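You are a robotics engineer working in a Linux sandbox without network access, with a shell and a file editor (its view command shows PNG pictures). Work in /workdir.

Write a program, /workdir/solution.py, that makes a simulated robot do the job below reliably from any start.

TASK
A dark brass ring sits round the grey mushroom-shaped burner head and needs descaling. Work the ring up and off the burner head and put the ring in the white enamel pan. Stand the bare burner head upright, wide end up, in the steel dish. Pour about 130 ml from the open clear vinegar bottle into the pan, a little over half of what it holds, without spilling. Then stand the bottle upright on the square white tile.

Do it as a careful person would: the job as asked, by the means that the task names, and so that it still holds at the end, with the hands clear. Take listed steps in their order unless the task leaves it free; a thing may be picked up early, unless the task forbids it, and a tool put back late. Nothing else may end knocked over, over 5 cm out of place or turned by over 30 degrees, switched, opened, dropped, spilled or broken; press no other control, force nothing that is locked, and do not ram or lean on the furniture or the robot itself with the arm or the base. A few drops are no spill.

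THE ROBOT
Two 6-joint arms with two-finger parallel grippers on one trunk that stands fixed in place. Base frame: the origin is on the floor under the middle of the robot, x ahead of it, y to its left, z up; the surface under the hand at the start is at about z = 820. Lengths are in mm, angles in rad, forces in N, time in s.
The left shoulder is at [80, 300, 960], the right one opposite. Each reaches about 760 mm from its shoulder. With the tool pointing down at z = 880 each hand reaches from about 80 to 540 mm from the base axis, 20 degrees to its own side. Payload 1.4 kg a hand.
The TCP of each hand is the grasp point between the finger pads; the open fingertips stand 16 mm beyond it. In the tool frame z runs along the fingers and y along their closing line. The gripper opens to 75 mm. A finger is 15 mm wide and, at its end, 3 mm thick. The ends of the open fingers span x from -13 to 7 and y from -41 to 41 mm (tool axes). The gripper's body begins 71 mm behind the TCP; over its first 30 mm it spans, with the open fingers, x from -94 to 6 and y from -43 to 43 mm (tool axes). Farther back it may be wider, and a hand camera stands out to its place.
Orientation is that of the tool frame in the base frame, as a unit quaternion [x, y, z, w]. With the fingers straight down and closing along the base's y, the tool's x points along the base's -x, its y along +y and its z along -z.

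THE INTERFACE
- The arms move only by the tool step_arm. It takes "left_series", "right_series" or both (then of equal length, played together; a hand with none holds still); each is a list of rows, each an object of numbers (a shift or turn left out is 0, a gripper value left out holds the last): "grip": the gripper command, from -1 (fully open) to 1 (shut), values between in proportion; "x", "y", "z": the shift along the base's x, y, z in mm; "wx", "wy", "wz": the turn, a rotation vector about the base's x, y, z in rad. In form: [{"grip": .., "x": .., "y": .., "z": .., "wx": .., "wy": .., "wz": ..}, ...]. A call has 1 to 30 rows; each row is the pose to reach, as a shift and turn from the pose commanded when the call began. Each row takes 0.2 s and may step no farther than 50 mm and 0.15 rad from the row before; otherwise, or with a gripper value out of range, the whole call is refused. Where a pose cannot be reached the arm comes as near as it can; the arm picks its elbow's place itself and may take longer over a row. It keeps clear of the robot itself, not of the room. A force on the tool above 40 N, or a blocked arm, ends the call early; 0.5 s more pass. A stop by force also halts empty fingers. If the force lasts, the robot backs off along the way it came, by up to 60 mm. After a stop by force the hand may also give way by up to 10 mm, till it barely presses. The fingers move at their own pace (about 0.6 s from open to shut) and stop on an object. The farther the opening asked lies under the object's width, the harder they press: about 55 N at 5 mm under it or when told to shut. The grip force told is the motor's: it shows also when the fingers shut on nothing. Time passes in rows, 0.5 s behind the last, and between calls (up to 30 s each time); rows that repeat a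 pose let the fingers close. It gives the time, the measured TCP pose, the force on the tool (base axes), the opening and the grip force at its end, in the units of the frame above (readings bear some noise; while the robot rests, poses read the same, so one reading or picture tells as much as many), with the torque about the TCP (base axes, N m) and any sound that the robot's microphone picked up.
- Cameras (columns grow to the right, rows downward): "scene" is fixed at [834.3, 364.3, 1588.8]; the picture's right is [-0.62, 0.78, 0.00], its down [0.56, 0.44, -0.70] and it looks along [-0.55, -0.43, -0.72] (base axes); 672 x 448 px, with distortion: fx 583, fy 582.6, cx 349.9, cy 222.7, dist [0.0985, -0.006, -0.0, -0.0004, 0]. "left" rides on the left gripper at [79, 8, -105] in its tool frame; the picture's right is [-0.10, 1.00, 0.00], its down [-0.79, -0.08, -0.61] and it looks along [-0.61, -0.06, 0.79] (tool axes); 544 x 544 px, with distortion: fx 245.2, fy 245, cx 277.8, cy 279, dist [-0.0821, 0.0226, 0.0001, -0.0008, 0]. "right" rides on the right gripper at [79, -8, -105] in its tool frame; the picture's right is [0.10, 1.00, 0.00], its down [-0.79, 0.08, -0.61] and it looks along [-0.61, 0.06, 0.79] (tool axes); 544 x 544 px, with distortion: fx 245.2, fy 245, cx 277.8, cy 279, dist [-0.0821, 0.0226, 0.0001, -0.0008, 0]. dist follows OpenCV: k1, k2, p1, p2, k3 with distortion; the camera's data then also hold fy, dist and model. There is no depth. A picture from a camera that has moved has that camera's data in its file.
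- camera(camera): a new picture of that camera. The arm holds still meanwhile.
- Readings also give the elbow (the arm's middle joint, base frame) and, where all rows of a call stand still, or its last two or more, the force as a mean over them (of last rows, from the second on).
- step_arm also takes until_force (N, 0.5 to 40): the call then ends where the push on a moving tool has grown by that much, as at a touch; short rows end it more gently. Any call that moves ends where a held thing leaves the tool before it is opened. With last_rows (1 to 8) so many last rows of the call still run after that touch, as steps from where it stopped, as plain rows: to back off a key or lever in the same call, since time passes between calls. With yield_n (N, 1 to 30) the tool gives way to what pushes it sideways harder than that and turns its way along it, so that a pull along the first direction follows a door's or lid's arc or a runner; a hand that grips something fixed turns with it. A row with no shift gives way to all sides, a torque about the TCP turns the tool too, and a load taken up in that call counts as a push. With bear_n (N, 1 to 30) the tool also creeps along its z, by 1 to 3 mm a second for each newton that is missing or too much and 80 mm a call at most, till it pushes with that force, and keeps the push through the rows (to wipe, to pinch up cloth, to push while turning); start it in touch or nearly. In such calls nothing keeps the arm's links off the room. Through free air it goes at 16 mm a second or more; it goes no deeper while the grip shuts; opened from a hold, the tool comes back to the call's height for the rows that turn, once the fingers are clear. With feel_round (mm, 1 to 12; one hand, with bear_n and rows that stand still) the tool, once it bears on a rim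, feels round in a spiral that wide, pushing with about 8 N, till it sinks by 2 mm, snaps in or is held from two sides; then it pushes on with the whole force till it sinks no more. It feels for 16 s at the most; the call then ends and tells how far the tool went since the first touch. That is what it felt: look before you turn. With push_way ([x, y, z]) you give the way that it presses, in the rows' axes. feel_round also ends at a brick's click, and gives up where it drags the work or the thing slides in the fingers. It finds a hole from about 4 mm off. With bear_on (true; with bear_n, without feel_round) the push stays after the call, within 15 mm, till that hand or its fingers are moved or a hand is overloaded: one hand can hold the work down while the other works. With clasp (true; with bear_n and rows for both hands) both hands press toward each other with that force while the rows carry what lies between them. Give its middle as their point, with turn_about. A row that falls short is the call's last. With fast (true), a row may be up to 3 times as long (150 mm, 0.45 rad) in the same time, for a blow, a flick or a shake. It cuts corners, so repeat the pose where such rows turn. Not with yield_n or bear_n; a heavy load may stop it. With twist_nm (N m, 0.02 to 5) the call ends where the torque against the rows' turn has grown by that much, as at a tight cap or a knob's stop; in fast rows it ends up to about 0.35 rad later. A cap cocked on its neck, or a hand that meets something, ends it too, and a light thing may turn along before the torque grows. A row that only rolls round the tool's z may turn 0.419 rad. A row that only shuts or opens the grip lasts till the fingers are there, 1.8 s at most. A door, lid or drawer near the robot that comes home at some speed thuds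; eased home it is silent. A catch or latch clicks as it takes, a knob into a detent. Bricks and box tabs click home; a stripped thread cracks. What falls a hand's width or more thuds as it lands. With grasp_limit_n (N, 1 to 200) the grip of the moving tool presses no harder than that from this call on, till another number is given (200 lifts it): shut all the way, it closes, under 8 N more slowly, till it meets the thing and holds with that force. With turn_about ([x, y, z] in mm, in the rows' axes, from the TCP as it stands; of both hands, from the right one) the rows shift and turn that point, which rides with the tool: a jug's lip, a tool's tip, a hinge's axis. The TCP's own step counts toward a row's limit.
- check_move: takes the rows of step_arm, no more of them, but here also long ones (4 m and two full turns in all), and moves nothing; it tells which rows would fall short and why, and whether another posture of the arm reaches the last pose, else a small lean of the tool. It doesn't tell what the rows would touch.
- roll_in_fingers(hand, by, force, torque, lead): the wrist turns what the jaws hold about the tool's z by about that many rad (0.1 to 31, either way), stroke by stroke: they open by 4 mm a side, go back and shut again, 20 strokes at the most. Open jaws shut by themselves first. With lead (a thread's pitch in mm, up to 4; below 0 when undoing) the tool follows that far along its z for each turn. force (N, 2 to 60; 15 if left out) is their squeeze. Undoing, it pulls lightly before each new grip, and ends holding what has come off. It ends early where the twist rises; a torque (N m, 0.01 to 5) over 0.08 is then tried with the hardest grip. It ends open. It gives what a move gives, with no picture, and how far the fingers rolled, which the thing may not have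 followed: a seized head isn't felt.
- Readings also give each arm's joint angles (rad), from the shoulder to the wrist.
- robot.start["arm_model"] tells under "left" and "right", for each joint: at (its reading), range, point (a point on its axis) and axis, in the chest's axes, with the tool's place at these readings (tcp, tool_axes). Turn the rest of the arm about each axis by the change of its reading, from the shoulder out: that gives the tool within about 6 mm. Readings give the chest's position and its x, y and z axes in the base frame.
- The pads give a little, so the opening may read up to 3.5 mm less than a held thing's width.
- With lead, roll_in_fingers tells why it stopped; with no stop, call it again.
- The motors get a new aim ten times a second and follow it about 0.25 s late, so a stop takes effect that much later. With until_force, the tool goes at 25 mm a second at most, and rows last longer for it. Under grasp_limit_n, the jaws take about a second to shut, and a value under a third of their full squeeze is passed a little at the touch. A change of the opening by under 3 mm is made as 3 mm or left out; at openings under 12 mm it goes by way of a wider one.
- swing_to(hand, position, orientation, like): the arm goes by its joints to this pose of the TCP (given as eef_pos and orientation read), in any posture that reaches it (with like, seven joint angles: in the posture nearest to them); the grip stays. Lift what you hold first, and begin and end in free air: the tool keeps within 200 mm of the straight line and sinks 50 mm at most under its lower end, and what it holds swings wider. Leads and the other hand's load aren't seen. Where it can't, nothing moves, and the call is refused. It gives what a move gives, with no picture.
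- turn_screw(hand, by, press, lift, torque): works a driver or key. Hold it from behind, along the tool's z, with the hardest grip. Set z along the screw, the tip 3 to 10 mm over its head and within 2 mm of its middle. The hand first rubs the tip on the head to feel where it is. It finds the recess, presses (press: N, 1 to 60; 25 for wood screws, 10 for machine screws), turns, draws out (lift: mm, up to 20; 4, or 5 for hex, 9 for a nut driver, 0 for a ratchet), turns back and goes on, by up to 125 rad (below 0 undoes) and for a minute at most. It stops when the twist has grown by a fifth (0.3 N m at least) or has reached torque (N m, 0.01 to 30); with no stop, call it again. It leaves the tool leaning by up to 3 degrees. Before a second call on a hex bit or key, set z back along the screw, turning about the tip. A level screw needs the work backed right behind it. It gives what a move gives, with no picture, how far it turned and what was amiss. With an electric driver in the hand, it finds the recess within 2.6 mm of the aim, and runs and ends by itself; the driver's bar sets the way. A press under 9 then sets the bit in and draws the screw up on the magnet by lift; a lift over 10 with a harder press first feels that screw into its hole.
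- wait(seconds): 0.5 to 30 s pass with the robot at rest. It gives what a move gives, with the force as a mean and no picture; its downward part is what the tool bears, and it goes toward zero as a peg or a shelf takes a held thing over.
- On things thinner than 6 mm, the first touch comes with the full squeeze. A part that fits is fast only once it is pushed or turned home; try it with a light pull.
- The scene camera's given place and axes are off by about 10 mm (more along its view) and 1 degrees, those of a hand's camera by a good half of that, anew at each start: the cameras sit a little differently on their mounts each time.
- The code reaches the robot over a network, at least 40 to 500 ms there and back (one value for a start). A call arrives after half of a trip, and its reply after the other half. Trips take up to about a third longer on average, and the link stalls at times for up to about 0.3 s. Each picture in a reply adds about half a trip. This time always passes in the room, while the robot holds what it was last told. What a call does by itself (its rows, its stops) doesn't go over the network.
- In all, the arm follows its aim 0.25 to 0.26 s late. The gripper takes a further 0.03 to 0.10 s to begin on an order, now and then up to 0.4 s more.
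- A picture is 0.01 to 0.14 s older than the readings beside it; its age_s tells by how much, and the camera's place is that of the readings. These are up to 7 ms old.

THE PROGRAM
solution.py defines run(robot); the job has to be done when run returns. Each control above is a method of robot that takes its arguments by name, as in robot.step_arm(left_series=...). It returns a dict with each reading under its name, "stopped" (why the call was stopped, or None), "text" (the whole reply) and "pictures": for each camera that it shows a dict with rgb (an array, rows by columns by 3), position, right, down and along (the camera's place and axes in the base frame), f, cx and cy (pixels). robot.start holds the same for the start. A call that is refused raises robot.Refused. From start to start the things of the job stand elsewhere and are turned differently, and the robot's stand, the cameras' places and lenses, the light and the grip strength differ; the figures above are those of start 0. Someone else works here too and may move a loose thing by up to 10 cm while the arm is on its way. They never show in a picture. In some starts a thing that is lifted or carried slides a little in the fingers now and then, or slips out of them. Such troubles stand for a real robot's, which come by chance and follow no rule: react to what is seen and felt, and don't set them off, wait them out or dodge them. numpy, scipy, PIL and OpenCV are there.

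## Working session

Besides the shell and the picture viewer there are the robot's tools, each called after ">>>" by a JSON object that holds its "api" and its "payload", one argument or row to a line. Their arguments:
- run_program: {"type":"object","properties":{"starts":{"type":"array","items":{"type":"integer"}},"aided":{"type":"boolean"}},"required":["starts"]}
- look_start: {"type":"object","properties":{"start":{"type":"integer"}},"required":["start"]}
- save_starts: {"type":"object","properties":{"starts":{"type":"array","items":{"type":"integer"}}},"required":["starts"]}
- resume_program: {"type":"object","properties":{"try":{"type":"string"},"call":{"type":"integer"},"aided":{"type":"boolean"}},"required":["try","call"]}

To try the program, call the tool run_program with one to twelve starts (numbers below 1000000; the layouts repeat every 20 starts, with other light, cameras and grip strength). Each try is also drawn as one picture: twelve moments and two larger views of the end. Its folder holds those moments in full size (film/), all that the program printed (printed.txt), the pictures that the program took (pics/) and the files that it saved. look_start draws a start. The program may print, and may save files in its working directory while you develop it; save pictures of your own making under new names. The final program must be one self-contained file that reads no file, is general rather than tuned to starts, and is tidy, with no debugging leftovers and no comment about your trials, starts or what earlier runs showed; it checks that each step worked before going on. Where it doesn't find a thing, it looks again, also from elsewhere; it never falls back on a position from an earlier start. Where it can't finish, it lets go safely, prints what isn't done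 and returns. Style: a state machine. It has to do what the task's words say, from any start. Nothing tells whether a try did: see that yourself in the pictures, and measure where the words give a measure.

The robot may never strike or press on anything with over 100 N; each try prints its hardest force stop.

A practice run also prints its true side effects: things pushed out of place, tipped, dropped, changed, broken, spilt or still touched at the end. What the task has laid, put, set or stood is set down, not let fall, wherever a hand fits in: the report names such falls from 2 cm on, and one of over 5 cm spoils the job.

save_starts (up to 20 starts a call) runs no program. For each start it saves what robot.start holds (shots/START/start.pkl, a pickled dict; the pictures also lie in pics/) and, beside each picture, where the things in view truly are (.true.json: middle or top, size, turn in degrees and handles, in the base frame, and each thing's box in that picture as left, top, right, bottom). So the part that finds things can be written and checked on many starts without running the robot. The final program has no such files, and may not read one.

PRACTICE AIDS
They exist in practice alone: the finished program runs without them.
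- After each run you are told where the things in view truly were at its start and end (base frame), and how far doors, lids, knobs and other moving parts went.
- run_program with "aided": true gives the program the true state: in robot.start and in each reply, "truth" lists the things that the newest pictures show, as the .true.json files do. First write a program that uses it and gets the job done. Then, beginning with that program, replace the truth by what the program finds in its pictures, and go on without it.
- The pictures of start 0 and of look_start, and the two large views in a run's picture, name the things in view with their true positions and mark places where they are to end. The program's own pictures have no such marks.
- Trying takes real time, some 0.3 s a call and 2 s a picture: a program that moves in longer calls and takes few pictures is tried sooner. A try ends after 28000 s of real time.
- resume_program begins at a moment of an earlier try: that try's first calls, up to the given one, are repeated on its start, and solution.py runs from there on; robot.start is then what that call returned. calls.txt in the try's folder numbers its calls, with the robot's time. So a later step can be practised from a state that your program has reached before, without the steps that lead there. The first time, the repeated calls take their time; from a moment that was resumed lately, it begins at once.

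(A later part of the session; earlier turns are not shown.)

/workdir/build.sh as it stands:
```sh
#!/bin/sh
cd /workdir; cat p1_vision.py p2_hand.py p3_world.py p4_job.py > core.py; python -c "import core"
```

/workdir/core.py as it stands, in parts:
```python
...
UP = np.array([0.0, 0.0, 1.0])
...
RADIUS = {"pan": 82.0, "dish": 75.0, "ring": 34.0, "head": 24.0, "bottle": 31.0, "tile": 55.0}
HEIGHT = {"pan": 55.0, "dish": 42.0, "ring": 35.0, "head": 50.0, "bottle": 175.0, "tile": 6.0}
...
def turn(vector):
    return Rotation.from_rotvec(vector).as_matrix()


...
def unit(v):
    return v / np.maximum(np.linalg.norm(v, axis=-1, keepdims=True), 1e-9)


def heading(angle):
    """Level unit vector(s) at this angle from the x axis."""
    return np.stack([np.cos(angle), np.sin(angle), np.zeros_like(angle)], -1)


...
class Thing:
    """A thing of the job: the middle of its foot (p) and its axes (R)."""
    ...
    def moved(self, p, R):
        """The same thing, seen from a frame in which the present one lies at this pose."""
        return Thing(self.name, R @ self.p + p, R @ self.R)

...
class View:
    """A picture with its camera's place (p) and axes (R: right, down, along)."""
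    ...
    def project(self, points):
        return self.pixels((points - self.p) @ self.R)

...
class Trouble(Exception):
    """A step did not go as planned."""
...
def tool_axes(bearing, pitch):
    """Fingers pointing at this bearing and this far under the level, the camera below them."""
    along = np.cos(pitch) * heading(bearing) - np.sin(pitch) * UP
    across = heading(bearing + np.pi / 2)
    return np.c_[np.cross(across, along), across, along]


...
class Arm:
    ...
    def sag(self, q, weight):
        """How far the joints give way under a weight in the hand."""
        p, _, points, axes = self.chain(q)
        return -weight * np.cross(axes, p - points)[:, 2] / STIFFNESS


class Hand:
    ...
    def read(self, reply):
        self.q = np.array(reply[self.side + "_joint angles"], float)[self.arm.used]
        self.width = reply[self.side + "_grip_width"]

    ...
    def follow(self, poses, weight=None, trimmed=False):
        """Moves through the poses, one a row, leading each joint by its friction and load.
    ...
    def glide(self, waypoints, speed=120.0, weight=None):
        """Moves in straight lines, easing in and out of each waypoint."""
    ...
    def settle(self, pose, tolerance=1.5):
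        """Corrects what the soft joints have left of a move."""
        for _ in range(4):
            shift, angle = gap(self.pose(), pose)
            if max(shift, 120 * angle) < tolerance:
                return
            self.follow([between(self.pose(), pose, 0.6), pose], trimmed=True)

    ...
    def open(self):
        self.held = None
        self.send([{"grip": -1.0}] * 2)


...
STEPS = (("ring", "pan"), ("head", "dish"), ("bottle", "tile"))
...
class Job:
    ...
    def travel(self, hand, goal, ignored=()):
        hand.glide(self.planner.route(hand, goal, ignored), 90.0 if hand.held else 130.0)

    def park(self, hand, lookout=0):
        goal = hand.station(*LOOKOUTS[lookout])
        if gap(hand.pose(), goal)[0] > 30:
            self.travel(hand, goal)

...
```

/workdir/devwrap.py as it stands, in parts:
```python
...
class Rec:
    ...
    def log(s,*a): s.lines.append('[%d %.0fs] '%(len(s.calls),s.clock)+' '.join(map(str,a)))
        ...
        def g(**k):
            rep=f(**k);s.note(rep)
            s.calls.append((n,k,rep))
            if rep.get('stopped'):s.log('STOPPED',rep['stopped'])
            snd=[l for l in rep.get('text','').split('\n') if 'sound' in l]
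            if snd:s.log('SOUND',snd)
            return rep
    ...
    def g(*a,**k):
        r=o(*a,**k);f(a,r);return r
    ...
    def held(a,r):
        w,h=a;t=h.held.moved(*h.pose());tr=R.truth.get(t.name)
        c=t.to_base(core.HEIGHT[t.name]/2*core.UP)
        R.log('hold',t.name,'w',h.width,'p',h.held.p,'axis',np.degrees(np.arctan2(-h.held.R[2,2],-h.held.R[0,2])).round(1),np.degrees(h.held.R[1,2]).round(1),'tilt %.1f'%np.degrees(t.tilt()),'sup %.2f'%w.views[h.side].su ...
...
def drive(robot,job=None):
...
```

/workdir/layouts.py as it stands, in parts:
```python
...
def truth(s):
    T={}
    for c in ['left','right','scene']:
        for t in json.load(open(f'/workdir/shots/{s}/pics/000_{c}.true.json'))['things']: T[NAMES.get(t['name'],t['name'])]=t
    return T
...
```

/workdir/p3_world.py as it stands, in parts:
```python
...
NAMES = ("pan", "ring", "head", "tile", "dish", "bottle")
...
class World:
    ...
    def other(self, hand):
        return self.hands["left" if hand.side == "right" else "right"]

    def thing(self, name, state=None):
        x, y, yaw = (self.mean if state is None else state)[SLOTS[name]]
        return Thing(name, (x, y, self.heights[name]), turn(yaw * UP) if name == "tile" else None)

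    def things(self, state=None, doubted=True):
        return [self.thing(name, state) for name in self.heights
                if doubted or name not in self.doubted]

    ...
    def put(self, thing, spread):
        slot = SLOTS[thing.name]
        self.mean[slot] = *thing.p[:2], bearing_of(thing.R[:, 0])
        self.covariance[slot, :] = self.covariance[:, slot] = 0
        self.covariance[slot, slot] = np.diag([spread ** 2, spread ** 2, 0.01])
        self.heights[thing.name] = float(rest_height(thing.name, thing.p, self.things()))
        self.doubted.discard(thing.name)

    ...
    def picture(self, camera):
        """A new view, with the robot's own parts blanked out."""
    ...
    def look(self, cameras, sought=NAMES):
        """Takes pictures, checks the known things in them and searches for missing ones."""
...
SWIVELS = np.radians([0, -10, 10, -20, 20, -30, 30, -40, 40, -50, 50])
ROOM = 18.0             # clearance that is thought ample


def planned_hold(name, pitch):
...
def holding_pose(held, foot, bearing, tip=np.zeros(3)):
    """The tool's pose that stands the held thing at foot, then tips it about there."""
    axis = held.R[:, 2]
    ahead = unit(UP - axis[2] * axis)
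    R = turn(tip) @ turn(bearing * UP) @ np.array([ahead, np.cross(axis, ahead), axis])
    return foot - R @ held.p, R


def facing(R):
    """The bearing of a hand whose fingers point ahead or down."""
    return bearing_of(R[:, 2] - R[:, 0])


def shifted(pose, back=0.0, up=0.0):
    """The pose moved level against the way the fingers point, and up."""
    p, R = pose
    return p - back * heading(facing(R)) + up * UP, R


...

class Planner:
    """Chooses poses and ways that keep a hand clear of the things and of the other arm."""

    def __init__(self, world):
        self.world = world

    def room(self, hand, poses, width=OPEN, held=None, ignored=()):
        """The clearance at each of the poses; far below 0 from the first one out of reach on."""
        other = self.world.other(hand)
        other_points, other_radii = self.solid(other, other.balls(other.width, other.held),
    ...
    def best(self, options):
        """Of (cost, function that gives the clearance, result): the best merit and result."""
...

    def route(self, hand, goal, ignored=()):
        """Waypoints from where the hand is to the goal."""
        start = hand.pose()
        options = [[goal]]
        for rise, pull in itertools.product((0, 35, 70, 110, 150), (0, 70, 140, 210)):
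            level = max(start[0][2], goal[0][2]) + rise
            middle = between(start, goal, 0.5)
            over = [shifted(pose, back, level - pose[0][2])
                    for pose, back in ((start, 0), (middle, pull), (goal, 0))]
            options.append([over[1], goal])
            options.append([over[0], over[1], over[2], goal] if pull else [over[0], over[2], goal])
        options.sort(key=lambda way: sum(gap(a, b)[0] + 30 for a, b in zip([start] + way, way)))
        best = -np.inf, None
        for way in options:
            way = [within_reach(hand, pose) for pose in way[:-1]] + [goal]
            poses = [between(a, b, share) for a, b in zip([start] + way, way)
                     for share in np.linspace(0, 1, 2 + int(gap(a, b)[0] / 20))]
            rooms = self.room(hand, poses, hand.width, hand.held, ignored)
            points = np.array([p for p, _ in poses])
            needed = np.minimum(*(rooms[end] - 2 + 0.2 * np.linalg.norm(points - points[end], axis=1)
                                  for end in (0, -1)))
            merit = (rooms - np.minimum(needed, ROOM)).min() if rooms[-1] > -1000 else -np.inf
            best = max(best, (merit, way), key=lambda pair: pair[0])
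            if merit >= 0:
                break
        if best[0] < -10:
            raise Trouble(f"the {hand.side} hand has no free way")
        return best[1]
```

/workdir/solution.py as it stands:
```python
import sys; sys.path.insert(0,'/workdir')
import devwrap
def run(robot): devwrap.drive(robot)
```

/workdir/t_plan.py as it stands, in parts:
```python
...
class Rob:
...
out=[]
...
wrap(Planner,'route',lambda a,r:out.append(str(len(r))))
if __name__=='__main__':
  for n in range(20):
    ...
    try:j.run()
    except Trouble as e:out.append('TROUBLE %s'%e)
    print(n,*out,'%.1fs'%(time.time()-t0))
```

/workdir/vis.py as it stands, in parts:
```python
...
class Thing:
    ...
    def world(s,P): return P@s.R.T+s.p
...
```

```bash
cd /workdir
cat runs/005_start1/log.txt
```

```text
[1 4s]   glide l 2 [ 369.1  217.3 1060. ] err [-0.9 -0.2  0.5] [-0.   0.2  0.1]
[2 8s]   glide r 2 [ 369.1 -217.1 1060. ] err [-0.  -0.3 -0.8] [ 0.   0.4 -0.2]
[3 8s] look s pan -7+1 89:10 | ring -7+1 75:9
[6 8s] look slr pan +2-6 89:10/83:10/84:8 | ring +1-1 72:9/85:8/83:8 | head +2-2 69:5/66:5/60:5 | tile -2-1 92:8/92:10/94:10 | dish +8-4 86:10/72:10/69:7 | bottle -2-4 42:10/64:8/61:10
[6 8s] grasp ring left 50 sw 20
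[7 39s]   glide l 1 [434.2  15.8 911.4] err [-0.7  1.9  1.3] [ 0.2  0.2 -0.2]
[10 39s] look srl pan +4-7 89:10/85:8/77:6 | ring +4-4 72:8/84:8/82:7 | head +4-4 67:5/69:5/66:5 | tile +2-3 92:8/94:10/93:10 | dish +9-7 86:10/-/73:6 | bottle +1-6 41:10/62:10/71:2
[11 42s]   glide l 1 [446.5  10.5 861.4] err [1.  0.5 2.2] [-0.  -0.2  0.2]
[14 42s] look srl pan +4-7 89:10/84:8/76:4 | ring +4-4 72:8/82:5/82:7 | head +4-4 67:5/69:3/56:5 | tile +2-3 92:8/94:10/92:10 | dish +9-7 87:10/-/71:5 | bottle +1-6 40:10/62:10/69:1
[15 44s]   settle l err [-0.7 -0.1 -0.1] [ 0.  -0.   0.1]
[16 47s]   glide l 1 [499.7  -3.  851.4] err [-0.1 -0.6  2.2] [-0.2 -0.1  0.1]
[18 49s]   settle l err [-0.  -0.3  0.3] [ 0.1 -0.2 -0.2]
[19 50s]   shut 67.0
[20 53s]   glide l 1 [499.4  -2.1 925.1] err [-0.8  1.6 -5.7] [0.5 0.8 0. ]
[23 53s] look srl pan +4-7 89:10/84:7/88:4 | head +5-4 39:6/38:8/50:7 | tile +1-3 92:8/94:10/94:7 | dish +9-6 86:10/62:5/75:4 | bottle +1-6 41:10/62:10/65:6
[23 53s] hold ring w 67.0 p [16.6  0.2 25.3] axis 49.3 -0.3 tilt 2.2 sup 0.89 err [ 3.5 -3.6  0. ] true tilt 1
[24 58s]   glide l 2 [628.4   5.5 929.5] err [-2.6  1.3  2.3] [0.3 0.2 0.1]
[27 58s] look srl pan +5-8 84:8/80:8/88:7 | head +5-5 53:8/47:9/- | tile +2-3 92:8/94:10/- | dish +9-7 87:5/60:6/- | bottle +1-6 40:10/61:10/48:7
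[27 58s] hold ring w 67.0 p [16.5  0.1 24.7] axis 48.8 0.5 tilt 7.2 sup 0.86 err [ 3.8 -7.1 -0.8] true tilt 8
[28 62s]   glide l 1 [629.   5. 868.] err [-2.6  0.1  3.5] [-0.2  0.1 -0. ]
[32 66s]   settle l err [ 2.4 -0.6  3.1] [ 0.2 -0.5  0. ]
[33 68s]   glide l 1 [629.   5. 852.] err [0.1 2.1 3.3] [-0.  -0.   0.1]
[35 71s]   glide l 1 [620.3  11.2 920.7] err [ 0.3  0.7 -7.6] [0.4 0.9 0. ]
[38 71s] look srl pan +5-8 82:9/65:8/86:9 | head +5-5 52:7/44:9/46:1 | tile +2-3 92:8/94:10/- | dish +10-7 87:5/69:5/- | bottle +1-6 40:10/61:10/49:6 | ring +5-8 79:10/87:5/90:8
[39 76s]   glide l 1 [ 369.1  217.3 1060. ] err [-1.7  0.  -2.2] [-0.1  0.4 -0.1]
[39 76s] grasp head left 50 sw 20
[40 79s]   glide l 1 [449.    9.8 925.1] err [-2.   0.3  1.7] [-0.   0.1 -0.1]
[43 79s] look srl pan +4-8 87:10/74:9/74:8 | head +4-5 52:8/47:9/51:9 | tile +2-4 92:8/94:10/93:10 | dish +9-7 86:10/-/72:6 | bottle +2-7 41:10/60:10/73:4 | ring +5-8 80:10/89:6/91:4
[44 82s]   glide l 1 [458.4   6.5 875.1] err [-1.2 -0.5  3.1] [-0.  -0.3 -0. ]
[47 82s] look srl pan +4-8 87:10/74:9/74:6 | head +5-5 56:8/46:6/50:9 | tile +2-4 92:8/94:10/93:10 | dish +9-7 86:10/-/58:5 | bottle +1-7 40:10/61:10/74:2 | ring +5-8 80:10/89:6/22:2
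[48 84s]   settle l err [ 0.6  0.6 -0.8] [-0.2  0.3 -0.2]
[49 86s]   glide l 1 [502.2  -4.5 865.1] err [0.2 0.3 2.6] [0.  0.1 0.1]
[50 87s]   settle l err [ 0.8 -0.   0.6] [-0.1 -0.3 -0. ]
[51 90s]   shut 47.4
[52 93s]   glide l 1 [500.8  -4.2 931.5] err [-2.5  2.8 -8.8] [ 0.8  1.2 -0.1]
[55 93s] look srl pan +4-8 86:10/72:8/84:5 | tile +2-4 92:8/94:10/94:7 | dish +9-7 85:10/63:5/75:4 | bottle +2-7 40:10/62:10/67:6 | ring +5-8 80:10/89:6/92:2
[55 93s] hold head w 47.4 p [23.9 -0.  34. ] axis 50.0 0.3 tilt 1.1 sup 0.40 err [ 5.  -5.2 -0.2] true tilt 1
[56 97s]   glide l 1 [569.  194.6 925.4] err [-3.4  0.4 -2.2] [ 0.1  0.9 -0. ]
[59 97s] look srl pan +4-8 87:10/74:9/79:10 | tile +2-4 92:8/94:10/- | dish +9-7 84:8/64:5/84:9 | bottle +1-6 40:10/62:10/- | ring +5-8 80:10/89:6/91:5
[59 97s] hold head w 47.4 p [23.8 -0.  32.2] axis 51.7 0.4 tilt 1.0 sup 0.46 err [ 7.3 -6.2  1.5] true tilt 1
[60 100s]   glide l 1 [571.6 194.3 886. ] err [-2.9 -0.   1.7] [-0.   0.3 -0.1]
[64 104s]   settle l err [ 0.  -0.5 -1.2] [ 0.   0.  -0.2]
[65 106s]   glide l 1 [571.6 194.3 870. ] err [-1.7  0.4  4.4] [-0.1  0.2 -0.2]
[67 110s]   glide l 1 [560.6 196.7 936.8] err [-0.7  0.2 -5.2] [ 0.   0.5 -0. ]
[70 110s] look srl pan +4-7 87:10/74:9/77:8 | tile +2-4 92:8/94:10/- | dish +9-7 80:9/59:6/82:10 | bottle +1-6 40:10/61:10/61:2 | ring +4-8 80:10/89:6/92:5 | head +9-6 30:8/20:8/52:9
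[71 114s]   glide l 1 [ 369.1  217.3 1060. ] err [ 0.5 -1.2 -0.8] [-0.3  0.2 -0.2]
[71 114s] grasp bottle right 20 sw 0
[72 117s]   glide r 1 [ 501.7 -178.5  964.3] err [-0.5 -1.1  1.3] [ 0.  -0.1  0.1]
[75 117s] look slr pan +4-8 86:10/72:10/78:9 | tile +3-5 90:6/93:10/- | dish +8-7 84:10/72:10/67:4 | bottle +2-6 40:10/62:6/51:9 | ring +5-8 80:10/92:6/64:4 | head +8-6 36:8/45:9/34:1
[76 119s]   glide r 1 [ 512.  -175.8  914.3] err [-0.  -1.6  1.3] [-0.1 -0.3  0.1]
[79 119s] look slr pan +4-8 86:10/72:10/67:10 | tile +3-4 92:6/93:10/93:4 | dish +8-7 84:10/72:10/71:4 | bottle +2-6 43:10/62:5/57:10 | ring +4-8 80:10/92:6/- | head +8-6 36:8/47:9/41:2
[80 121s]   settle r err [-0.6  0.1 -1. ] [0.  0.5 0.1]
[81 124s]   glide r 1 [ 574.7 -158.7  904.3] err [-0.1 -0.7  1.9] [ 0.2 -0.3  0. ]
[82 125s]   settle r err [-0.6 -0.1 -0.7] [0.  0.2 0. ]
[83 127s]   shut 61.0
[84 129s]   glide r 1 [ 574.8 -159.1  964.2] err [-3.7 -1.7 -8.9] [-0.4  2.  -0. ]
[87 129s] look slr pan +4-8 86:10/73:10/83:6 | tile +3-4 -/93:10/- | dish +8-7 84:10/71:10/32:1 | ring +4-8 80:10/91:6/81:4 | head +8-6 36:8/47:9/-
[87 129s] hold bottle w 61.0 p [80.7 -0.1 27.5] axis 19.0 0.8 tilt 3.7 sup 0.46 err [ 3.  -5.1 -0.1] true tilt 2
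[88 133s]   glide r 1 [ 456.4 -118.4  933.3] err [-2.3 -2.9 -8.1] [-0.7  1.9 -0.4]
[91 133s] look slr pan +4-8 86:10/74:10/63:2 | tile +2-4 92:7/92:8/94:3 | dish +8-7 84:10/72:10/62:9 | ring +4-8 80:10/92:6/- | head +8-6 36:8/47:9/47:6
[91 133s] hold bottle w 61.0 p [80.6 -0.2 30. ] axis 21.1 0.7 tilt 0.4 sup 0.44 err [ 2.5 -3.1 -1.6] true tilt 1
[92 135s]   glide r 1 [ 456.4 -117.7  924. ] err [-3.  -2.9 -3.8] [-0.6  1.4 -0.1]
[93 136s]   settle r err [-0.6  0.3 -0.9] [-0.3  0.2 -0.1]
[94 138s]   glide r 1 [ 456.4 -117.7  908. ] err [-0.8 -0.1  1.6] [ 0.  -0.3  0.3]
[96 141s]   glide r 1 [ 392.  -147.7  918.2] err [0.6 0.6 0.3] [ 0.  -0.1  0. ]
[99 141s] look slr pan +4-8 86:10/75:10/52:3 | tile +2-5 92:7/92:8/92:7 | dish +8-7 84:10/72:10/61:9 | ring +4-8 80:10/91:6/- | head +8-7 35:8/46:9/41:5 | bottle +3-5 45:10/57:10/51:10
[100 145s]   glide r 1 [ 369.1 -217.1 1060. ] err [-1.1  0.2 -1.9] [0.2 0.1 0.4]
[100 145s] cpu 38
```

```bash
cd /workdir; python - <<'E'
s=open('/workdir/p3_world.py').read()
s=s.replace('''class Planner:
''','''def pouring_pose(hand, pan, way, tilt):
    """The tool's pose that holds the bottle at this tilt with its mouth over the pan."""
    bearing, twist, rise = way
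    tip = hand.sign * tilt * heading(bearing)
    axis = turn(tip) @ UP
    z = max(CLUTTER + HEIGHT["bottle"] * axis[2] + RADIUS["bottle"] * np.sin(tilt),
            110 + rise + 90 * axis[2])
    mouth = pan.p + 12 * hand.sign * heading(bearing + np.pi / 2) + z * UP
    return holding_pose(hand.held, mouth - HEIGHT["bottle"] * axis, bearing - hand.sign * twist, tip)


class Planner:
''')
s=s.replace('''ROOM = 18.0             # clearance that is thought ample
''','''ROOM = 18.0             # clearance that is thought ample
CLUTTER = 75.0          # height over the table that the tipped bottle keeps
''')
s=s.replace('''    def route(self''','''    def pour(self, hand):
        """Bearing of the tipping axis, twist of the hand about the bottle, and extra height."""
        pan = self.world.thing("pan")

        def room(way):
            poses = [pouring_pose(hand, pan, way, tilt)
                     for tilt in np.radians((0, 20, 40, 60, 75, 85, 92, 100))]
            farther = poses[-2][0] + 8 * heading(hand.bearing(pan.p)), poses[-2][1]
            return self.room(hand, [*poses, farther], hand.width, hand.held).min()

        ways = [(hand.bearing(pan.p) + swivel, twist, rise) for swivel, twist, rise
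                in itertools.product(SWIVELS, np.radians((20, 10, 0)), (0, 12, 24))]
        merit, way = self.best((6 * abs(way[0] - hand.bearing(pan.p)) + 0.2 * way[2] - way[1],
                                functools.partial(room, way), way) for way in ways)
        if merit < -5:
            raise Trouble("the bottle cannot be tipped over the pan")
        return way

    def watch(self, hand):
        """A pose from which this hand's camera looks into the pan, well clear of the other hand."""
        middle = self.world.thing("pan").p + 25 * UP
        options = []
        for swivel, distance, slope in itertools.product(SWIVELS, (260, 290, 320, 360),
                                                         np.radians((44, 38, 32))):
            bearing = hand.bearing(middle) + swivel
            R = tool_axes(bearing, slope + np.radians(10))
            eye = middle + distance * (np.sin(slope) * UP - np.cos(slope) * heading(bearing))
            pose = eye - R @ hand.mount[0], R
            options.append((3 * abs(swivel) + 0.03 * distance - 10 * slope,
                            lambda pose=pose: self.room(hand, [pose])[0] - 15, pose))
        return self.best(options)[1]

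    def route(self''')
open('/workdir/p3_world.py','w').write(s)
E
./build.sh
cat > dev_pour.py <<'E'
from core import *
class J(Job):
    LAST=92
    def snap(s,tag,cams):
        for c in cams:
            v=s.world.picture(c);h=s.hand
            s.R.extra.append(dict(tag=tag,cam=c,call=len(s.R.calls)-1,p=v.p,R=v.R,free=v.free,clock=s.R.clock,things=[(t.name,t.p,t.R) for t in s.world.things()],
                bottle=(lambda t:(t.p,t.R))(h.held.moved(*h.pose())),truth=dict(s.R.truth)))
    def weigh(s,tag):
        h=s.hand;pose=h.pose();o=[]
        for k in range(6):
            h.glide([shifted(pose,up=25*((k+1)%2))],40.)
            o.append(h.aim-h.q)
        s.R.extra.append(dict(tag=tag,cam=None,lead=np.array(o),sag=h.arm.sag(h.q,1.)))
        s.R.log('weigh',-np.mean(o,0)[1:4]/h.arm.sag(h.q,1.)[1:4]*100)
    def pour(s):
        h=s.hand;w=s.world;o=w.other(h)
        way=s.planner.pour(h);s.R.log('way',np.degrees(way[0]-h.bearing(w.thing('pan').p)),np.degrees(way[1]),way[2])
        at=lambda d:pouring_pose(h,w.thing('pan'),way,np.radians(d))
        s.snap('lifted',[h.side])
        s.travel(h,at(0));s.look(h);s.weigh('w0');s.snap('before',[h.side,o.side])
        def tilt(a,b,rate):
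            h.follow([at(d) for d in np.linspace(a,b,2+int(abs(b-a)/rate/.2))[1:]],trimmed=True)
        for a in (20,40,60):
            tilt(a-20,a,12);s.snap('t%d'%a,[h.side])
        tilt(60,68,10);h.settle(at(68))
        if o.mount is not None:s.travel(o,s.planner.watch(o))
        s.look(h);h.settle(at(68));s.snap('ref',[o.side,h.side]);a=68
        for b in [73,*range(76,s.LAST+1,2)]:
            tilt(a,b,3);a=b
            s.snap('a%d'%b,[o.side])
            for k in 'bc':
                h.read(s.robot.wait(seconds=2));s.snap(k+'%d'%b,[o.side]+[h.side]*(k=='c'))
            t=h.held.moved(*h.pose());s.R.log('tilt',b,'%.1f'%np.degrees(t.tilt()),s.R.truth.get('bottle',{}).get('tilt'),h.pose()[0]-at(b)[0])
        s.snap('end',['scene'])
        tilt(a,68,10);h.read(s.robot.wait(seconds=2));s.snap('final',[o.side,h.side]);s.park(o)
        for a in (60,40,20,0):
            tilt(min(68,a+20),a,12);s.snap('u%d'%a,[h.side])
        s.weigh('w1');s.snap('after',[h.side,o.side]);s.poured=True
        return s.carry
E
cat > solution.py <<'E'
import sys; sys.path.insert(0,'/workdir')
import devwrap,dev_pour
def run(robot): devwrap.drive(robot,dev_pour.J)
E
cat > t_plan2.py <<'E'
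from t_plan import *
class J(Job):
    def pour(s):
        h=s.hand;w=s.world;o=w.other(h);o.mount=w.given_mount[o.side]
        way=s.planner.pour(h);at=lambda d:pouring_pose(h,w.thing('pan'),way,np.radians(d))
        s.travel(h,at(0));h.follow([at(d) for d in range(0,69,4)]);g=s.planner.watch(o);s.travel(o,g)
        eye=g[0]+g[1]@o.mount[0]-w.thing('pan').p-25*UP
        out.append('POUR sw%.0f tw%.0f r%d eye d%.0f el%.0f sw%.0f room %s'%(np.degrees(way[0]-h.bearing(w.thing('pan').p)),np.degrees(way[1]),way[2],np.linalg.norm(eye),np.degrees(np.arcsin(unit(eye)[2])),np.degrees(facing(g[1])-o.bearing(w.thing('pan').p)),s.planner.room(h,[at(d) for d in (68,80,90,100)],h.width,h.held).round()))
        s.park(o);h.follow([at(d) for d in range(68,-1,-4)]);s.poured=True
        return s.carry
    def choose(s):
        s.name,s.target=STEPS[2]
        return None if s.poured else s.approach
for n in (0,3,6,7,8,9,11,14,15):
    T=truth(n);j=J(Rob(n));out.clear();t0=time.time()
    for k in NAMES:j.world.put(Thing(k,np.r_[T[{'ring':'pan','head':'dish'}.get(k,k)]['centre'][:2],820]),1)
    try:j.run()
    except Trouble as e:out.append('TROUBLE %s'%e)
    print(n,*out,'%.1fs'%(time.time()-t0))
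E
python t_plan2.py
```

```text
0 | bottle r p20 sw0 m18/18 1 1 2 1 POUR sw0 tw20 r12 eye d290 el38 sw-30 room [42. 32. 29. 24.] 1 2 1 0.7s
3 | bottle r p20 sw0 m18/18 1 1 2 1 POUR sw0 tw20 r12 eye d320 el38 sw-20 room [44. 32. 29. 24.] 1 2 1 0.8s
6 | bottle r p20 sw0 m18/18 1 1 2 1 POUR sw0 tw20 r12 eye d290 el38 sw-30 room [42. 32. 29. 24.] 1 2 1 0.7s
7 | bottle r p20 sw0 m18/17 1 1 2 1 POUR sw0 tw20 r12 eye d320 el44 sw-20 room [39. 32. 29. 24.] 1 2 2 0.8s
8 | bottle r p20 sw0 m18/18 1 1 2 1 POUR sw0 tw20 r12 eye d290 el32 sw-20 room [38. 32. 27. 22.] 1 2 1 0.9s
9 | bottle r p20 sw0 m18/18 1 1 2 1 POUR sw0 tw20 r12 eye d320 el32 sw-10 room [44. 32. 28. 22.] 1 2 1 1.0s
11 | bottle r p20 sw0 m18/17 1 1 2 1 POUR sw0 tw20 r12 eye d320 el44 sw-20 room [39. 32. 29. 24.] 1 2 2 0.7s
14 | bottle r p20 sw0 m18/18 1 1 2 1 POUR sw0 tw20 r12 eye d320 el38 sw-20 room [45. 32. 29. 24.] 1 2 1 1.0s
15 | bottle r p20 sw0 m18/18 1 1 2 1 POUR sw0 tw20 r12 eye d320 el38 sw-20 room [45. 32. 29. 24.] 1 2 1 1.0s
```

>>> {"api": "run_program", "payload": {
  "starts": [1,3,7,8],
  "aided": true
}}

```text
start 1: the program ran to its end; ended at 288 s after 225 calls; force stops 0; side effects: none; picture: runs/006_start1/film.png
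truly, at the start (base frame, mm): brass collar middle [500.0, 0.0, 837.0], turned -90.0 degrees; enamel soaking pan middle [630.0, 10.0, 848.0], turned -90.0 degrees; stove burner head middle [500.0, 0.0, 845.0], turned -90.0 degrees; steel parts dish middle [564.0, 201.0, 841.0], turned 173.0 degrees; vinegar bottle middle [571.0, -153.0, 907.0], turned 160.0 degrees; glue drip tile middle [453.0, -113.0, 823.0], turned 99.0 degrees; vinegar bottle cap middle [560.0, -250.0, 827.0], turned -90.0 degrees; vice jaw middle [418.0, 480.0, 890.0], slid to 0.0 (shut 0.0, open 80.0); vice screw bar middle [343.0, 480.0, 866.0], turned to 0.0 degrees (shut 0.0, open 200.0); half-inch spanner middle [742.0, 170.0, 823.0], turned 1.0 degrees; three-eighths spanner middle [742.0, 120.0, 823.0], turned -6.0 degrees; pressure lantern middle [790.0, -350.0, 1052.0], turned -90.0 degrees; plywood work stand middle [800.0, -369.0, 852.0], turned -84.0 degrees; lantern bail middle [820.0, -392.0, 1003.0], turned to -0.0 degrees (shut 0.0, open 160.0)
truly, at the end (base frame, mm): brass collar middle [630.0, 12.0, 841.0], turned -102.0 degrees; enamel soaking pan middle [630.0, 10.0, 848.0], turned -90.0 degrees; stove burner head middle [563.0, 203.0, 859.0], turned -88.0 degrees; steel parts dish middle [564.0, 201.0, 841.0], turned 173.0 degrees; vinegar bottle middle [451.0, -115.0, 913.0], turned 169.0 degrees; glue drip tile middle [453.0, -113.0, 823.0], turned 99.0 degrees; vinegar bottle cap middle [560.0, -250.0, 827.0], turned -90.0 degrees; vice jaw middle [418.0, 480.0, 890.0], slid to 0.0 (shut 0.0, open 80.0); vice screw bar middle [343.0, 480.0, 866.0], turned to 0.0 degrees (shut 0.0, open 200.0); filler cap middle [713.0, -353.0, 968.0], turned -90.0 degrees;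 looped generator tube middle [780.0, -354.0, 1069.0], turned -90.0 degrees
truly, parts that move: vice jaw slides from 0 (shut) to 80 (open) mm: 0 at the start, 0 to 0 on the way, 0 at the end; vice screw bar turns from 0 (shut) to 200 (open) degrees: 0 at the start, 0 to 0 on the way, 0 at the end; lantern bail turns from 0 (shut) to 160 (open) degrees: -0 at the start, -0 to -0 on the way, -0 at the end; generator jam nut turns from 0 (shut) to 1440 (open) degrees: 0 at the start, 0 to 0 on the way, 0 at the end; left mantle holder turns from 0 (shut) to 8 (open) degrees: 0 at the start, 0 to 0 on the way, 0 at the end

start 3: the program ran to its end; ended at 321 s after 230 calls; force stops 0; side effects: none; picture: runs/006_start3/film.png
truly, at the start (base frame, mm): brass collar middle [550.0, 0.0, 837.0], turned -90.0 degrees; enamel soaking pan middle [680.0, 10.0, 848.0], turned -90.0 degrees; stove burner head middle [550.0, 0.0, 845.0], turned -90.0 degrees; steel parts dish middle [494.0, 136.0, 841.0], turned 10.0 degrees; vinegar bottle middle [580.0, -161.0, 907.0], turned -160.0 degrees; glue drip tile middle [468.0, -185.0, 823.0], turned 103.0 degrees; vice screw bar middle [393.0, 480.0, 866.0], turned to 0.0 degrees (shut 0.0, open 200.0); vice jaw middle [468.0, 480.0, 890.0], slid to 0.0 (shut 0.0, open 80.0); vinegar bottle cap middle [610.0, -250.0, 827.0], turned -90.0 degrees; filler cap middle [763.0, -353.0, 968.0], turned -90.0 degrees; half-inch spanner middle [792.0, 170.0, 823.0], turned 1.0 degrees; three-eighths spanner middle [792.0, 120.0, 823.0], turned -6.0 degrees
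truly, at the end (base frame, mm): brass collar middle [673.0, 2.0, 841.0], turned -94.0 degrees; enamel soaking pan middle [679.0, 8.0, 848.0], turned -89.0 degrees; stove burner head middle [490.0, 137.0, 859.0], turned -70.0 degrees; steel parts dish middle [494.0, 136.0, 841.0], turned 11.0 degrees; vinegar bottle middle [471.0, -185.0, 913.0], turned -162.0 degrees; glue drip tile middle [468.0, -185.0, 823.0], turned 103.0 degrees; vice screw bar middle [393.0, 480.0, 866.0], turned to 0.0 degrees (shut 0.0, open 200.0); vice jaw middle [468.0, 480.0, 890.0], slid to 0.0 (shut 0.0, open 80.0); vinegar bottle cap middle [610.0, -250.0, 827.0], turned -90.0 degrees; filler cap middle [763.0, -353.0, 968.0], turned -90.0 degrees
truly, parts that move: vice screw bar turns from 0 (shut) to 200 (open) degrees: 0 at the start, 0 to 0 on the way, 0 at the end; vice jaw slides from 0 (shut) to 80 (open) mm: 0 at the start, 0 to 0 on the way, 0 at the end; lantern bail turns from 0 (shut) to 160 (open) degrees: -0 at the start, -0 to -0 on the way, -0 at the end; left mantle holder turns from 0 (shut) to 8 (open) degrees: 0 at the start, 0 to 0 on the way, 0 at the end

start 7: the program ran to its end; ended at 334 s after 217 calls; force stops 0; side effects: none; picture: runs/006_start7/film.png
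truly, at the start (base frame, mm): brass collar middle [450.0, -50.0, 837.0], turned -90.0 degrees; enamel soaking pan middle [580.0, -40.0, 848.0], turned -90.0 degrees; stove burner head middle [450.0, -50.0, 845.0], turned -90.0 degrees; steel parts dish middle [389.0, 85.0, 841.0], turned 79.0 degrees; vinegar bottle middle [537.0, -213.0, 907.0], turned 71.0 degrees; glue drip tile middle [411.0, -289.0, 823.0], turned 55.0 degrees; vinegar bottle cap middle [510.0, -300.0, 827.0], turned -90.0 degrees; vice jaw middle [368.0, 430.0, 890.0], slid to 0.0 (shut 0.0, open 80.0); half-inch spanner middle [692.0, 120.0, 823.0], turned 1.0 degrees; filler cap middle [663.0, -403.0, 968.0], turned -90.0 degrees; three-eighths spanner middle [692.0, 70.0, 823.0], turned -6.0 degrees; steel stove plate middle [850.0, 280.0, 824.0], turned -96.0 degrees; pressure lantern middle [740.0, -400.0, 1052.0], turned -90.0 degrees; plywood work stand middle [750.0, -419.0, 852.0], turned -84.0 degrees; hard foam pad middle [780.0, -178.0, 840.0], turned -90.0 degrees; looped generator tube middle [730.0, -404.0, 1069.0], turned -90.0 degrees
truly, at the end (base frame, mm): brass collar middle [580.0, -40.0, 841.0], turned -95.0 degrees; enamel soaking pan middle [580.0, -40.0, 848.0], turned -90.0 degrees; stove burner head middle [393.0, 84.0, 859.0], turned -118.0 degrees; steel parts dish middle [389.0, 85.0, 841.0], turned 79.0 degrees; vinegar bottle middle [417.0, -289.0, 913.0], turned 62.0 degrees; glue drip tile middle [411.0, -289.0, 823.0], turned 55.0 degrees; vice jaw middle [368.0, 430.0, 890.0], slid to 0.0 (shut 0.0, open 80.0); vinegar bottle cap middle [510.0, -300.0, 827.0], turned -90.0 degrees; filler cap middle [663.0, -403.0, 968.0], turned -90.0 degrees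; half-inch spanner middle [692.0, 120.0, 823.0], turned 1.0 degrees; looped generator tube middle [730.0, -404.0, 1069.0], turned -90.0 degrees; lantern mantle middle [751.0, -376.0, 1089.0], turned -90.0 degrees; left mantle holder middle [751.0, -378.0, 1112.0], turned to 0.0 degrees (shut 0.0, open 8.0); generator jam nut middle [742.0, -406.0, 1023.0], turned to 0.0 degrees (shut 0.0, open 1440.0); three-eighths spanner middle [692.0, 70.0, 823.0], turned -6.0 degrees; lantern mantle middle [751.0, -419.0, 1088.0], turned -90.0 degrees
truly, parts that move: vice jaw slides from 0 (shut) to 80 (open) mm: 0 at the start, 0 to 0 on the way, 0 at the end; fuel valve wheel turns from 0 (shut) to 180 (open) degrees: 0 at the start, 0 to 0 on the way, 0 at the end; left mantle holder turns from 0 (shut) to 8 (open) degrees: 0 at the start, 0 to 0 on the way, 0 at the end; generator jam nut turns from 0 (shut) to 1440 (open) degrees: 0 at the start, 0 to 0 on the way, 0 at the end; vice screw bar turns from 0 (shut) to 200 (open) degrees: 0 at the start, 0 to 0 on the way, 0 at the end; lantern bail turns from 0 (shut) to 160 (open) degrees: -0 at the start, -0 to -0 on the way, -0 at the end

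start 8: the program ran to its end; ended at 284 s after 225 calls; force stops 0; side effects: none; picture: runs/006_start8/film.png
truly, at the start (base frame, mm): brass collar middle [550.0, -50.0, 837.0], turned -90.0 degrees; enamel soaking pan middle [680.0, -40.0, 848.0], turned -90.0 degrees; stove burner head middle [550.0, -50.0, 845.0], turned -90.0 degrees; steel parts dish middle [592.0, 137.0, 841.0], turned -180.0 degrees; vinegar bottle middle [620.0, -203.0, 907.0], turned -31.0 degrees; glue drip tile middle [506.0, -244.0, 823.0], turned -68.0 degrees; vice screw bar middle [393.0, 430.0, 866.0], turned to 0.0 degrees (shut 0.0, open 200.0); vice jaw middle [468.0, 430.0, 890.0], slid to 0.0 (shut 0.0, open 80.0); vinegar bottle cap middle [610.0, -300.0, 827.0], turned -90.0 degrees; filler cap middle [763.0, -403.0, 968.0], turned -90.0 degrees
truly, at the end (base frame, mm): brass collar middle [680.0, -44.0, 841.0], turned -94.0 degrees; enamel soaking pan middle [680.0, -40.0, 848.0], turned -90.0 degrees; stove burner head middle [590.0, 139.0, 859.0], turned -93.0 degrees; steel parts dish middle [592.0, 137.0, 841.0], turned -180.0 degrees; vinegar bottle middle [510.0, -245.0, 913.0], turned -34.0 degrees; glue drip tile middle [506.0, -244.0, 823.0], turned -68.0 degrees; vice screw bar middle [393.0, 430.0, 866.0], turned to 0.0 degrees (shut 0.0, open 200.0); vice jaw middle [468.0, 430.0, 890.0], slid to 0.0 (shut 0.0, open 80.0); vinegar bottle cap middle [610.0, -300.0, 827.0], turned -90.0 degrees; filler cap middle [763.0, -403.0, 968.0], turned -90.0 degrees
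truly, parts that move: vice screw bar turns from 0 (shut) to 200 (open) degrees: 0 at the start, 0 to 0 on the way, 0 at the end; vice jaw slides from 0 (shut) to 80 (open) mm: 0 at the start, 0 to 0 on the way, 0 at the end; generator jam nut turns from 0 (shut) to 1440 (open) degrees: 0 at the start, 0 to 0 on the way, 0 at the end; left mantle holder turns from 0 (shut) to 8 (open) degrees: 0 at the start, 0 to 0 on the way, 0 at the end; lantern bail turns from 0 (shut) to 160 (open) degrees: -0 at the start, -0 to -0 on the way, -0 at the end
```

```bash
cd /workdir; for s in 1 3 7 8; do echo == $s; grep -E "weigh|way|tilt [0-9]+ |\?|STOP|SOUND|cpu|grasp|shut" runs/006_start$s/log.txt | cut -c1-210; done; grep hold runs/006_start{3,7}/log.txt | cut -d: -f2-; du -sh runs; df -h /workdir | tail -1
```

```text
== 1
[6 8s] grasp ring left 50 sw 20
[18 49s]   shut 67.2
[38 75s] grasp head left 50 sw 20
[53 91s]   shut 47.4
[70 112s] grasp bottle right 20 sw 0
[86 129s]   shut 61.0
[90 132s] way 0.0 20.0 12
[101 147s] weigh [253.8 277.8 971.1]
[126 173s] tilt 73 73.2 74 [-0.3 -0.5 -0.4]
[133 181s] tilt 76 75.9 76 [ 0.5  0.3 -1.3]
[140 189s] tilt 78 77.9 78 [-0.3 -0.2  0.6]
[147 196s] tilt 80 80.0 80 [-0.3 -1.3 -0.7]
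[154 204s] tilt 82 81.8 82 [0.6 0.4 1.8]
[161 212s] tilt 84 84.0 84 [-0.   0.5 -1.3]
[168 219s] tilt 86 86.4 87 [-0.2 -1.2  1.3]
[175 227s] tilt 88 88.4 89 [1.2 0.6 7.1]
[182 234s] tilt 90 90.0 91 [-0.4  0.2  1.7]
[189 242s] tilt 92 91.9 92 [ 0.3  0.6 -0.9]
[209 271s] weigh [ 77.1 302.8 329.4]
[225 288s] cpu 40
== 3
[6 8s] grasp ring right 40 sw 0
[21 57s]   shut 69.0
[41 86s] grasp head right 50 sw -10
[53 100s]   shut 47.5
[73 127s] grasp bottle right 20 sw 0
[86 142s]   shut 60.2
[90 145s] way 0.0 20.0 12
[101 162s] weigh [197.6 250.3 996.1]
[131 195s] tilt 73 73.2 72 [ 2.2 -4.4  8. ]
[138 204s] tilt 76 76.0 75 [-1.2  4.1  8.2]
[145 212s] tilt 78 77.8 77 [ 0.5 -2.   2. ]
[152 220s] tilt 80 80.4 80 [-0.3  0.1 -1.2]
[159 228s] tilt 82 81.7 81 [-0.5  0.8  0.6]
[166 237s] tilt 84 84.1 83 [0.2 0.6 0.5]
[173 245s] tilt 86 86.2 86 [0.2 0.  0.8]
[180 253s] tilt 88 88.2 87 [0.6 0.3 2.9]
[187 261s] tilt 90 89.9 89 [ 0.4 -0.3  1.3]
[194 269s] tilt 92 92.3 92 [ 0.9 -0.5  6. ]
[214 301s] weigh [ 71.  221.5 398.2]
[230 321s] cpu 43
== 7
[6 8s] grasp ring right 50 sw 0
[17 51s]   shut 69.1
[21 54s] look slr pan +5+6 49:3/80:8/78:5 | head? -3+8 -/-3:7/4:8 | tile +11+5 84:3/87:10/- | dish +4+3 -/80:10/87:7 | bottle +9+6 42:2/-/42:3
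[34 80s] grasp head left 50 sw 20
[50 106s]   shut 47.2
[69 132s] grasp bottle right 20 sw 0
[82 148s]   shut 60.9
[86 150s] way 0.0 20.0 12
[97 167s] weigh [301.7 228.5 986.3]
[119 194s] tilt 73 73.1 74 [-0.4  1.3  0.4]
[126 203s] tilt 76 76.0 76 [ 0.9 -2.4 -0.6]
[133 212s] tilt 78 77.8 78 [-0.8  1.6  1. ]
[140 221s] tilt 80 80.1 81 [ 0.5 -1.5 -0.2]
[147 230s] tilt 82 82.3 83 [-0.8  2.4 -1.5]
[154 239s] tilt 84 83.9 84 [ 1.2 -1.6  2.2]
[161 248s] tilt 86 86.0 87 [ 0.1 -0.3  1.5]
[168 256s] tilt 88 88.0 88 [0.2 1.  1.6]
[175 265s] tilt 90 90.2 91 [0.6 0.3 5.8]
[182 274s] tilt 92 92.0 93 [ 0.2 -0.1  1.4]
[202 306s] weigh [140.6 180.  353.3]
[216 323s] look slr pan? +5+6 38:2/77:10/28:10 | tile +10+4 89:8/87:7/91:7 | dish +3+1 55:1/83:10/- | ring +4+6 -/51:10/1:10 | head +3+2 -/43:8/- | bottle +10+4 54:10/50:10/51:10
[217 333s] cpu 54
== 8
[6 8s] grasp ring right 40 sw 0
[22 55s]   shut 68.2
[42 80s] grasp head left 50 sw 20
[57 96s]   shut 47.2
[74 117s] grasp bottle right 20 sw 0
[88 131s]   shut 60.9
[92 133s] way 0.0 20.0 12
[103 148s] weigh [ 308.9  101.7 1138. ]
[127 172s] tilt 73 72.9 72 [ 0.8 -1.1  0.4]
[134 180s] tilt 76 76.3 76 [-0.6 -0.5 -3.5]
[141 187s] tilt 78 77.8 77 [-0.3 -0.6  1. ]
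[148 195s] tilt 80 80.3 80 [0.7 0.3 4.8]
[155 202s] tilt 82 81.9 81 [-0.3  0.6 -0.8]
[162 209s] tilt 84 83.9 83 [-0.2 -0.7  0.9]
[169 217s] tilt 86 86.4 86 [0.4 0.6 0.9]
[176 224s] tilt 88 87.7 87 [-0.   0.6  2.3]
[183 231s] tilt 90 90.2 90 [ 1.1 -0.3  5.2]
[190 239s] tilt 92 92.1 92 [ 1.1 -0.3  2.8]
[210 267s] weigh [181.2 167.4 489.3]
[225 284s] cpu 42
[25 60s] hold ring w 69.0 p [20.2  0.3 22.1] axis 39.1 -0.0 tilt 2.4 sup 0.90 err [ 3.1 -4.2 -0.4] true tilt 1
[29 65s] hold ring w 69.0 p [19.8  0.7 22.3] axis 39.1 0.5 tilt 6.1 sup 0.88 err [ 2.3 -4.4 -0.9] true tilt 7
[57 103s] hold head w 47.5 p [25.9  0.4 37.2] axis 50.1 -0.1 tilt 2.2 sup 0.47 err [ 2.9 -2.3 -0.2] true tilt 2
[61 108s] hold head w 47.0 p [25.9  0.5 38.1] axis 49.7 -0.0 tilt 0.7 sup 0.47 err [ 3.2 -0.9 -1.2] true tilt 0
[90 145s] hold bottle w 60.2 p [80.8  0.6 24.3] axis 18.7 -0.1 tilt 3.6 sup 0.45 err [ 2.  -1.8 -0.2] true tilt 2
[95 151s] hold bottle w 60.2 p [81.2  0.8 27.7] axis 20.9 -1.0 tilt 1.7 sup 0.46 err [ 2.7 -1.9 -2.4] true tilt 1
[118 180s] hold bottle w 60.2 p [81.5  0.2 26.6] axis 19.8 0.3 tilt 69.3 sup 0.53 err [ 2.7 -5.3 -1.7] true tilt 69
[220 306s] hold bottle w 59.8 p [81.   0.2 28.8] axis 22.1 0.2 tilt 2.1 sup 0.45 err [ 2.8 -1.2  0.6] true tilt 3
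[21 54s] hold ring w 69.1 p [17.2  0.1 28.1] axis 49.8 -0.0 tilt 0.9 sup 0.89 err [ 6.1  4.  -0.8] true tilt 1
[25 62s] hold ring w 69.1 p [17.5  0.1 27. ] axis 49.0 0.0 tilt 0.5 sup 0.91 err [ 5.6  5.2 -0.6] true tilt 0
[54 110s] hold head w 47.2 p [20.1  0.3 34.7] axis 52.3 -0.0 tilt 1.6 sup 0.43 err [5.3 3.9 1. ] true tilt 1
[58 114s] hold head w 47.2 p [20. -0. 35.] axis 52.2 0.5 tilt 0.9 sup 0.48 err [1.9 2.2 1.2] true tilt 3
[86 150s] hold bottle w 60.9 p [81.9 -0.4 26.1] axis 18.5 0.6 tilt 3.5 sup 0.48 err [ 9.8  7.1 -0.5] true tilt 2
[91 156s] hold bottle w 60.9 p [81.7 -0.1 29.5] axis 20.8 -0.5 tilt 1.8 sup 0.43 err [ 5.7  8.1 -1.9] true tilt 1
[110 182s] hold bottle w 60.9 p [82.3 -0.6 27.9] axis 20.1 0.0 tilt 68.5 sup 0.48 err [ 8.   5.8 -0. ] true tilt 69
[208 312s] hold bottle w 60.7 p [81.6 -0.2 25.8] axis 18.6 0.2 tilt 0.6 sup 0.46 err [9.9 4.2 1.6] true tilt 0
983M	runs
/dev/vda        252G  2.5G   79G   3% /
```

View /workdir/runs/006_start3/film.png

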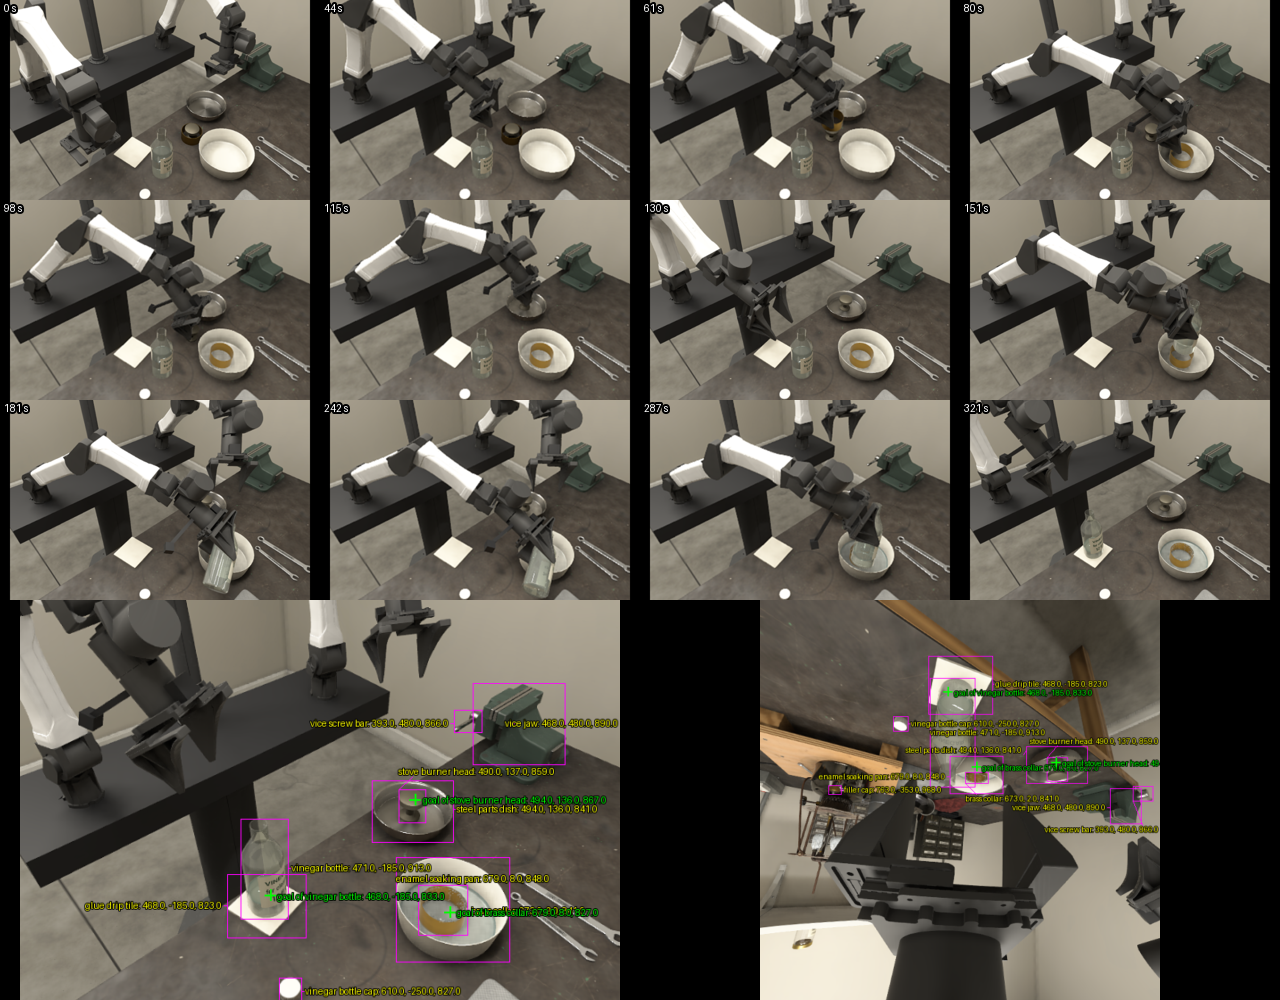

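```bash
cd /workdir; cat > pourdata.py <<'E'
import pickle,cv2,numpy as np
from core import *
np.set_printoptions(precision=1,suppress=True,linewidth=200)
def load(run):
    st,calls,ex=pickle.load(open(f'runs/{run}/rec.pkl','rb'));D={}
    for e in ex:
        if e['cam']:
            pic=calls[e['call']][2]['pictures'][e['cam']];v=View(e['cam'],pic);v.p,v.R,v.free=e['p'],e['R'],e['free'];v.rgb=pic['rgb']
            v.things={n:Thing(n,p,R) for n,p,R in e['things']};v.bottle=Thing('bottle',*e['bottle']);v.clock=e['clock'];v.truth=e['truth']
            D[e['tag'],e['cam']]=v
        else:D[e['tag']]=e
    return D,st,calls
def crop(v,P,w,h,sc,lab=''):
    x,y=v.project(P);M=np.array([[-sc,0,sc*(x+w/2)],[0,-sc,sc*(y+h/2)]]) if v.camera!='scene' else np.array([[sc,0,-sc*(x-w/2)],[0,sc,-sc*(y-h/2)]])
    im=cv2.warpAffine(v.rgb[...,::-1],M,(int(w*sc),int(h*sc)),flags=cv2.INTER_CUBIC);cv2.putText(im,lab,(3,14),0,.5,(0,0,255),1);return im
if __name__=='__main__':
    rows=[]
    for s in (1,3,7,8):
        D,_,_=load(f'006_start{s}')
        rows.append(np.hstack([crop(D[t,'left'],D[t,'left'].things['pan'].p+45*UP,150,130,2.4,f'{s} {t}') for t in('ref','c82','a88','final')]))
    cv2.imwrite('v/a.png',np.vstack(rows))
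E
python pourdata.py
```

```text
(no output)
```

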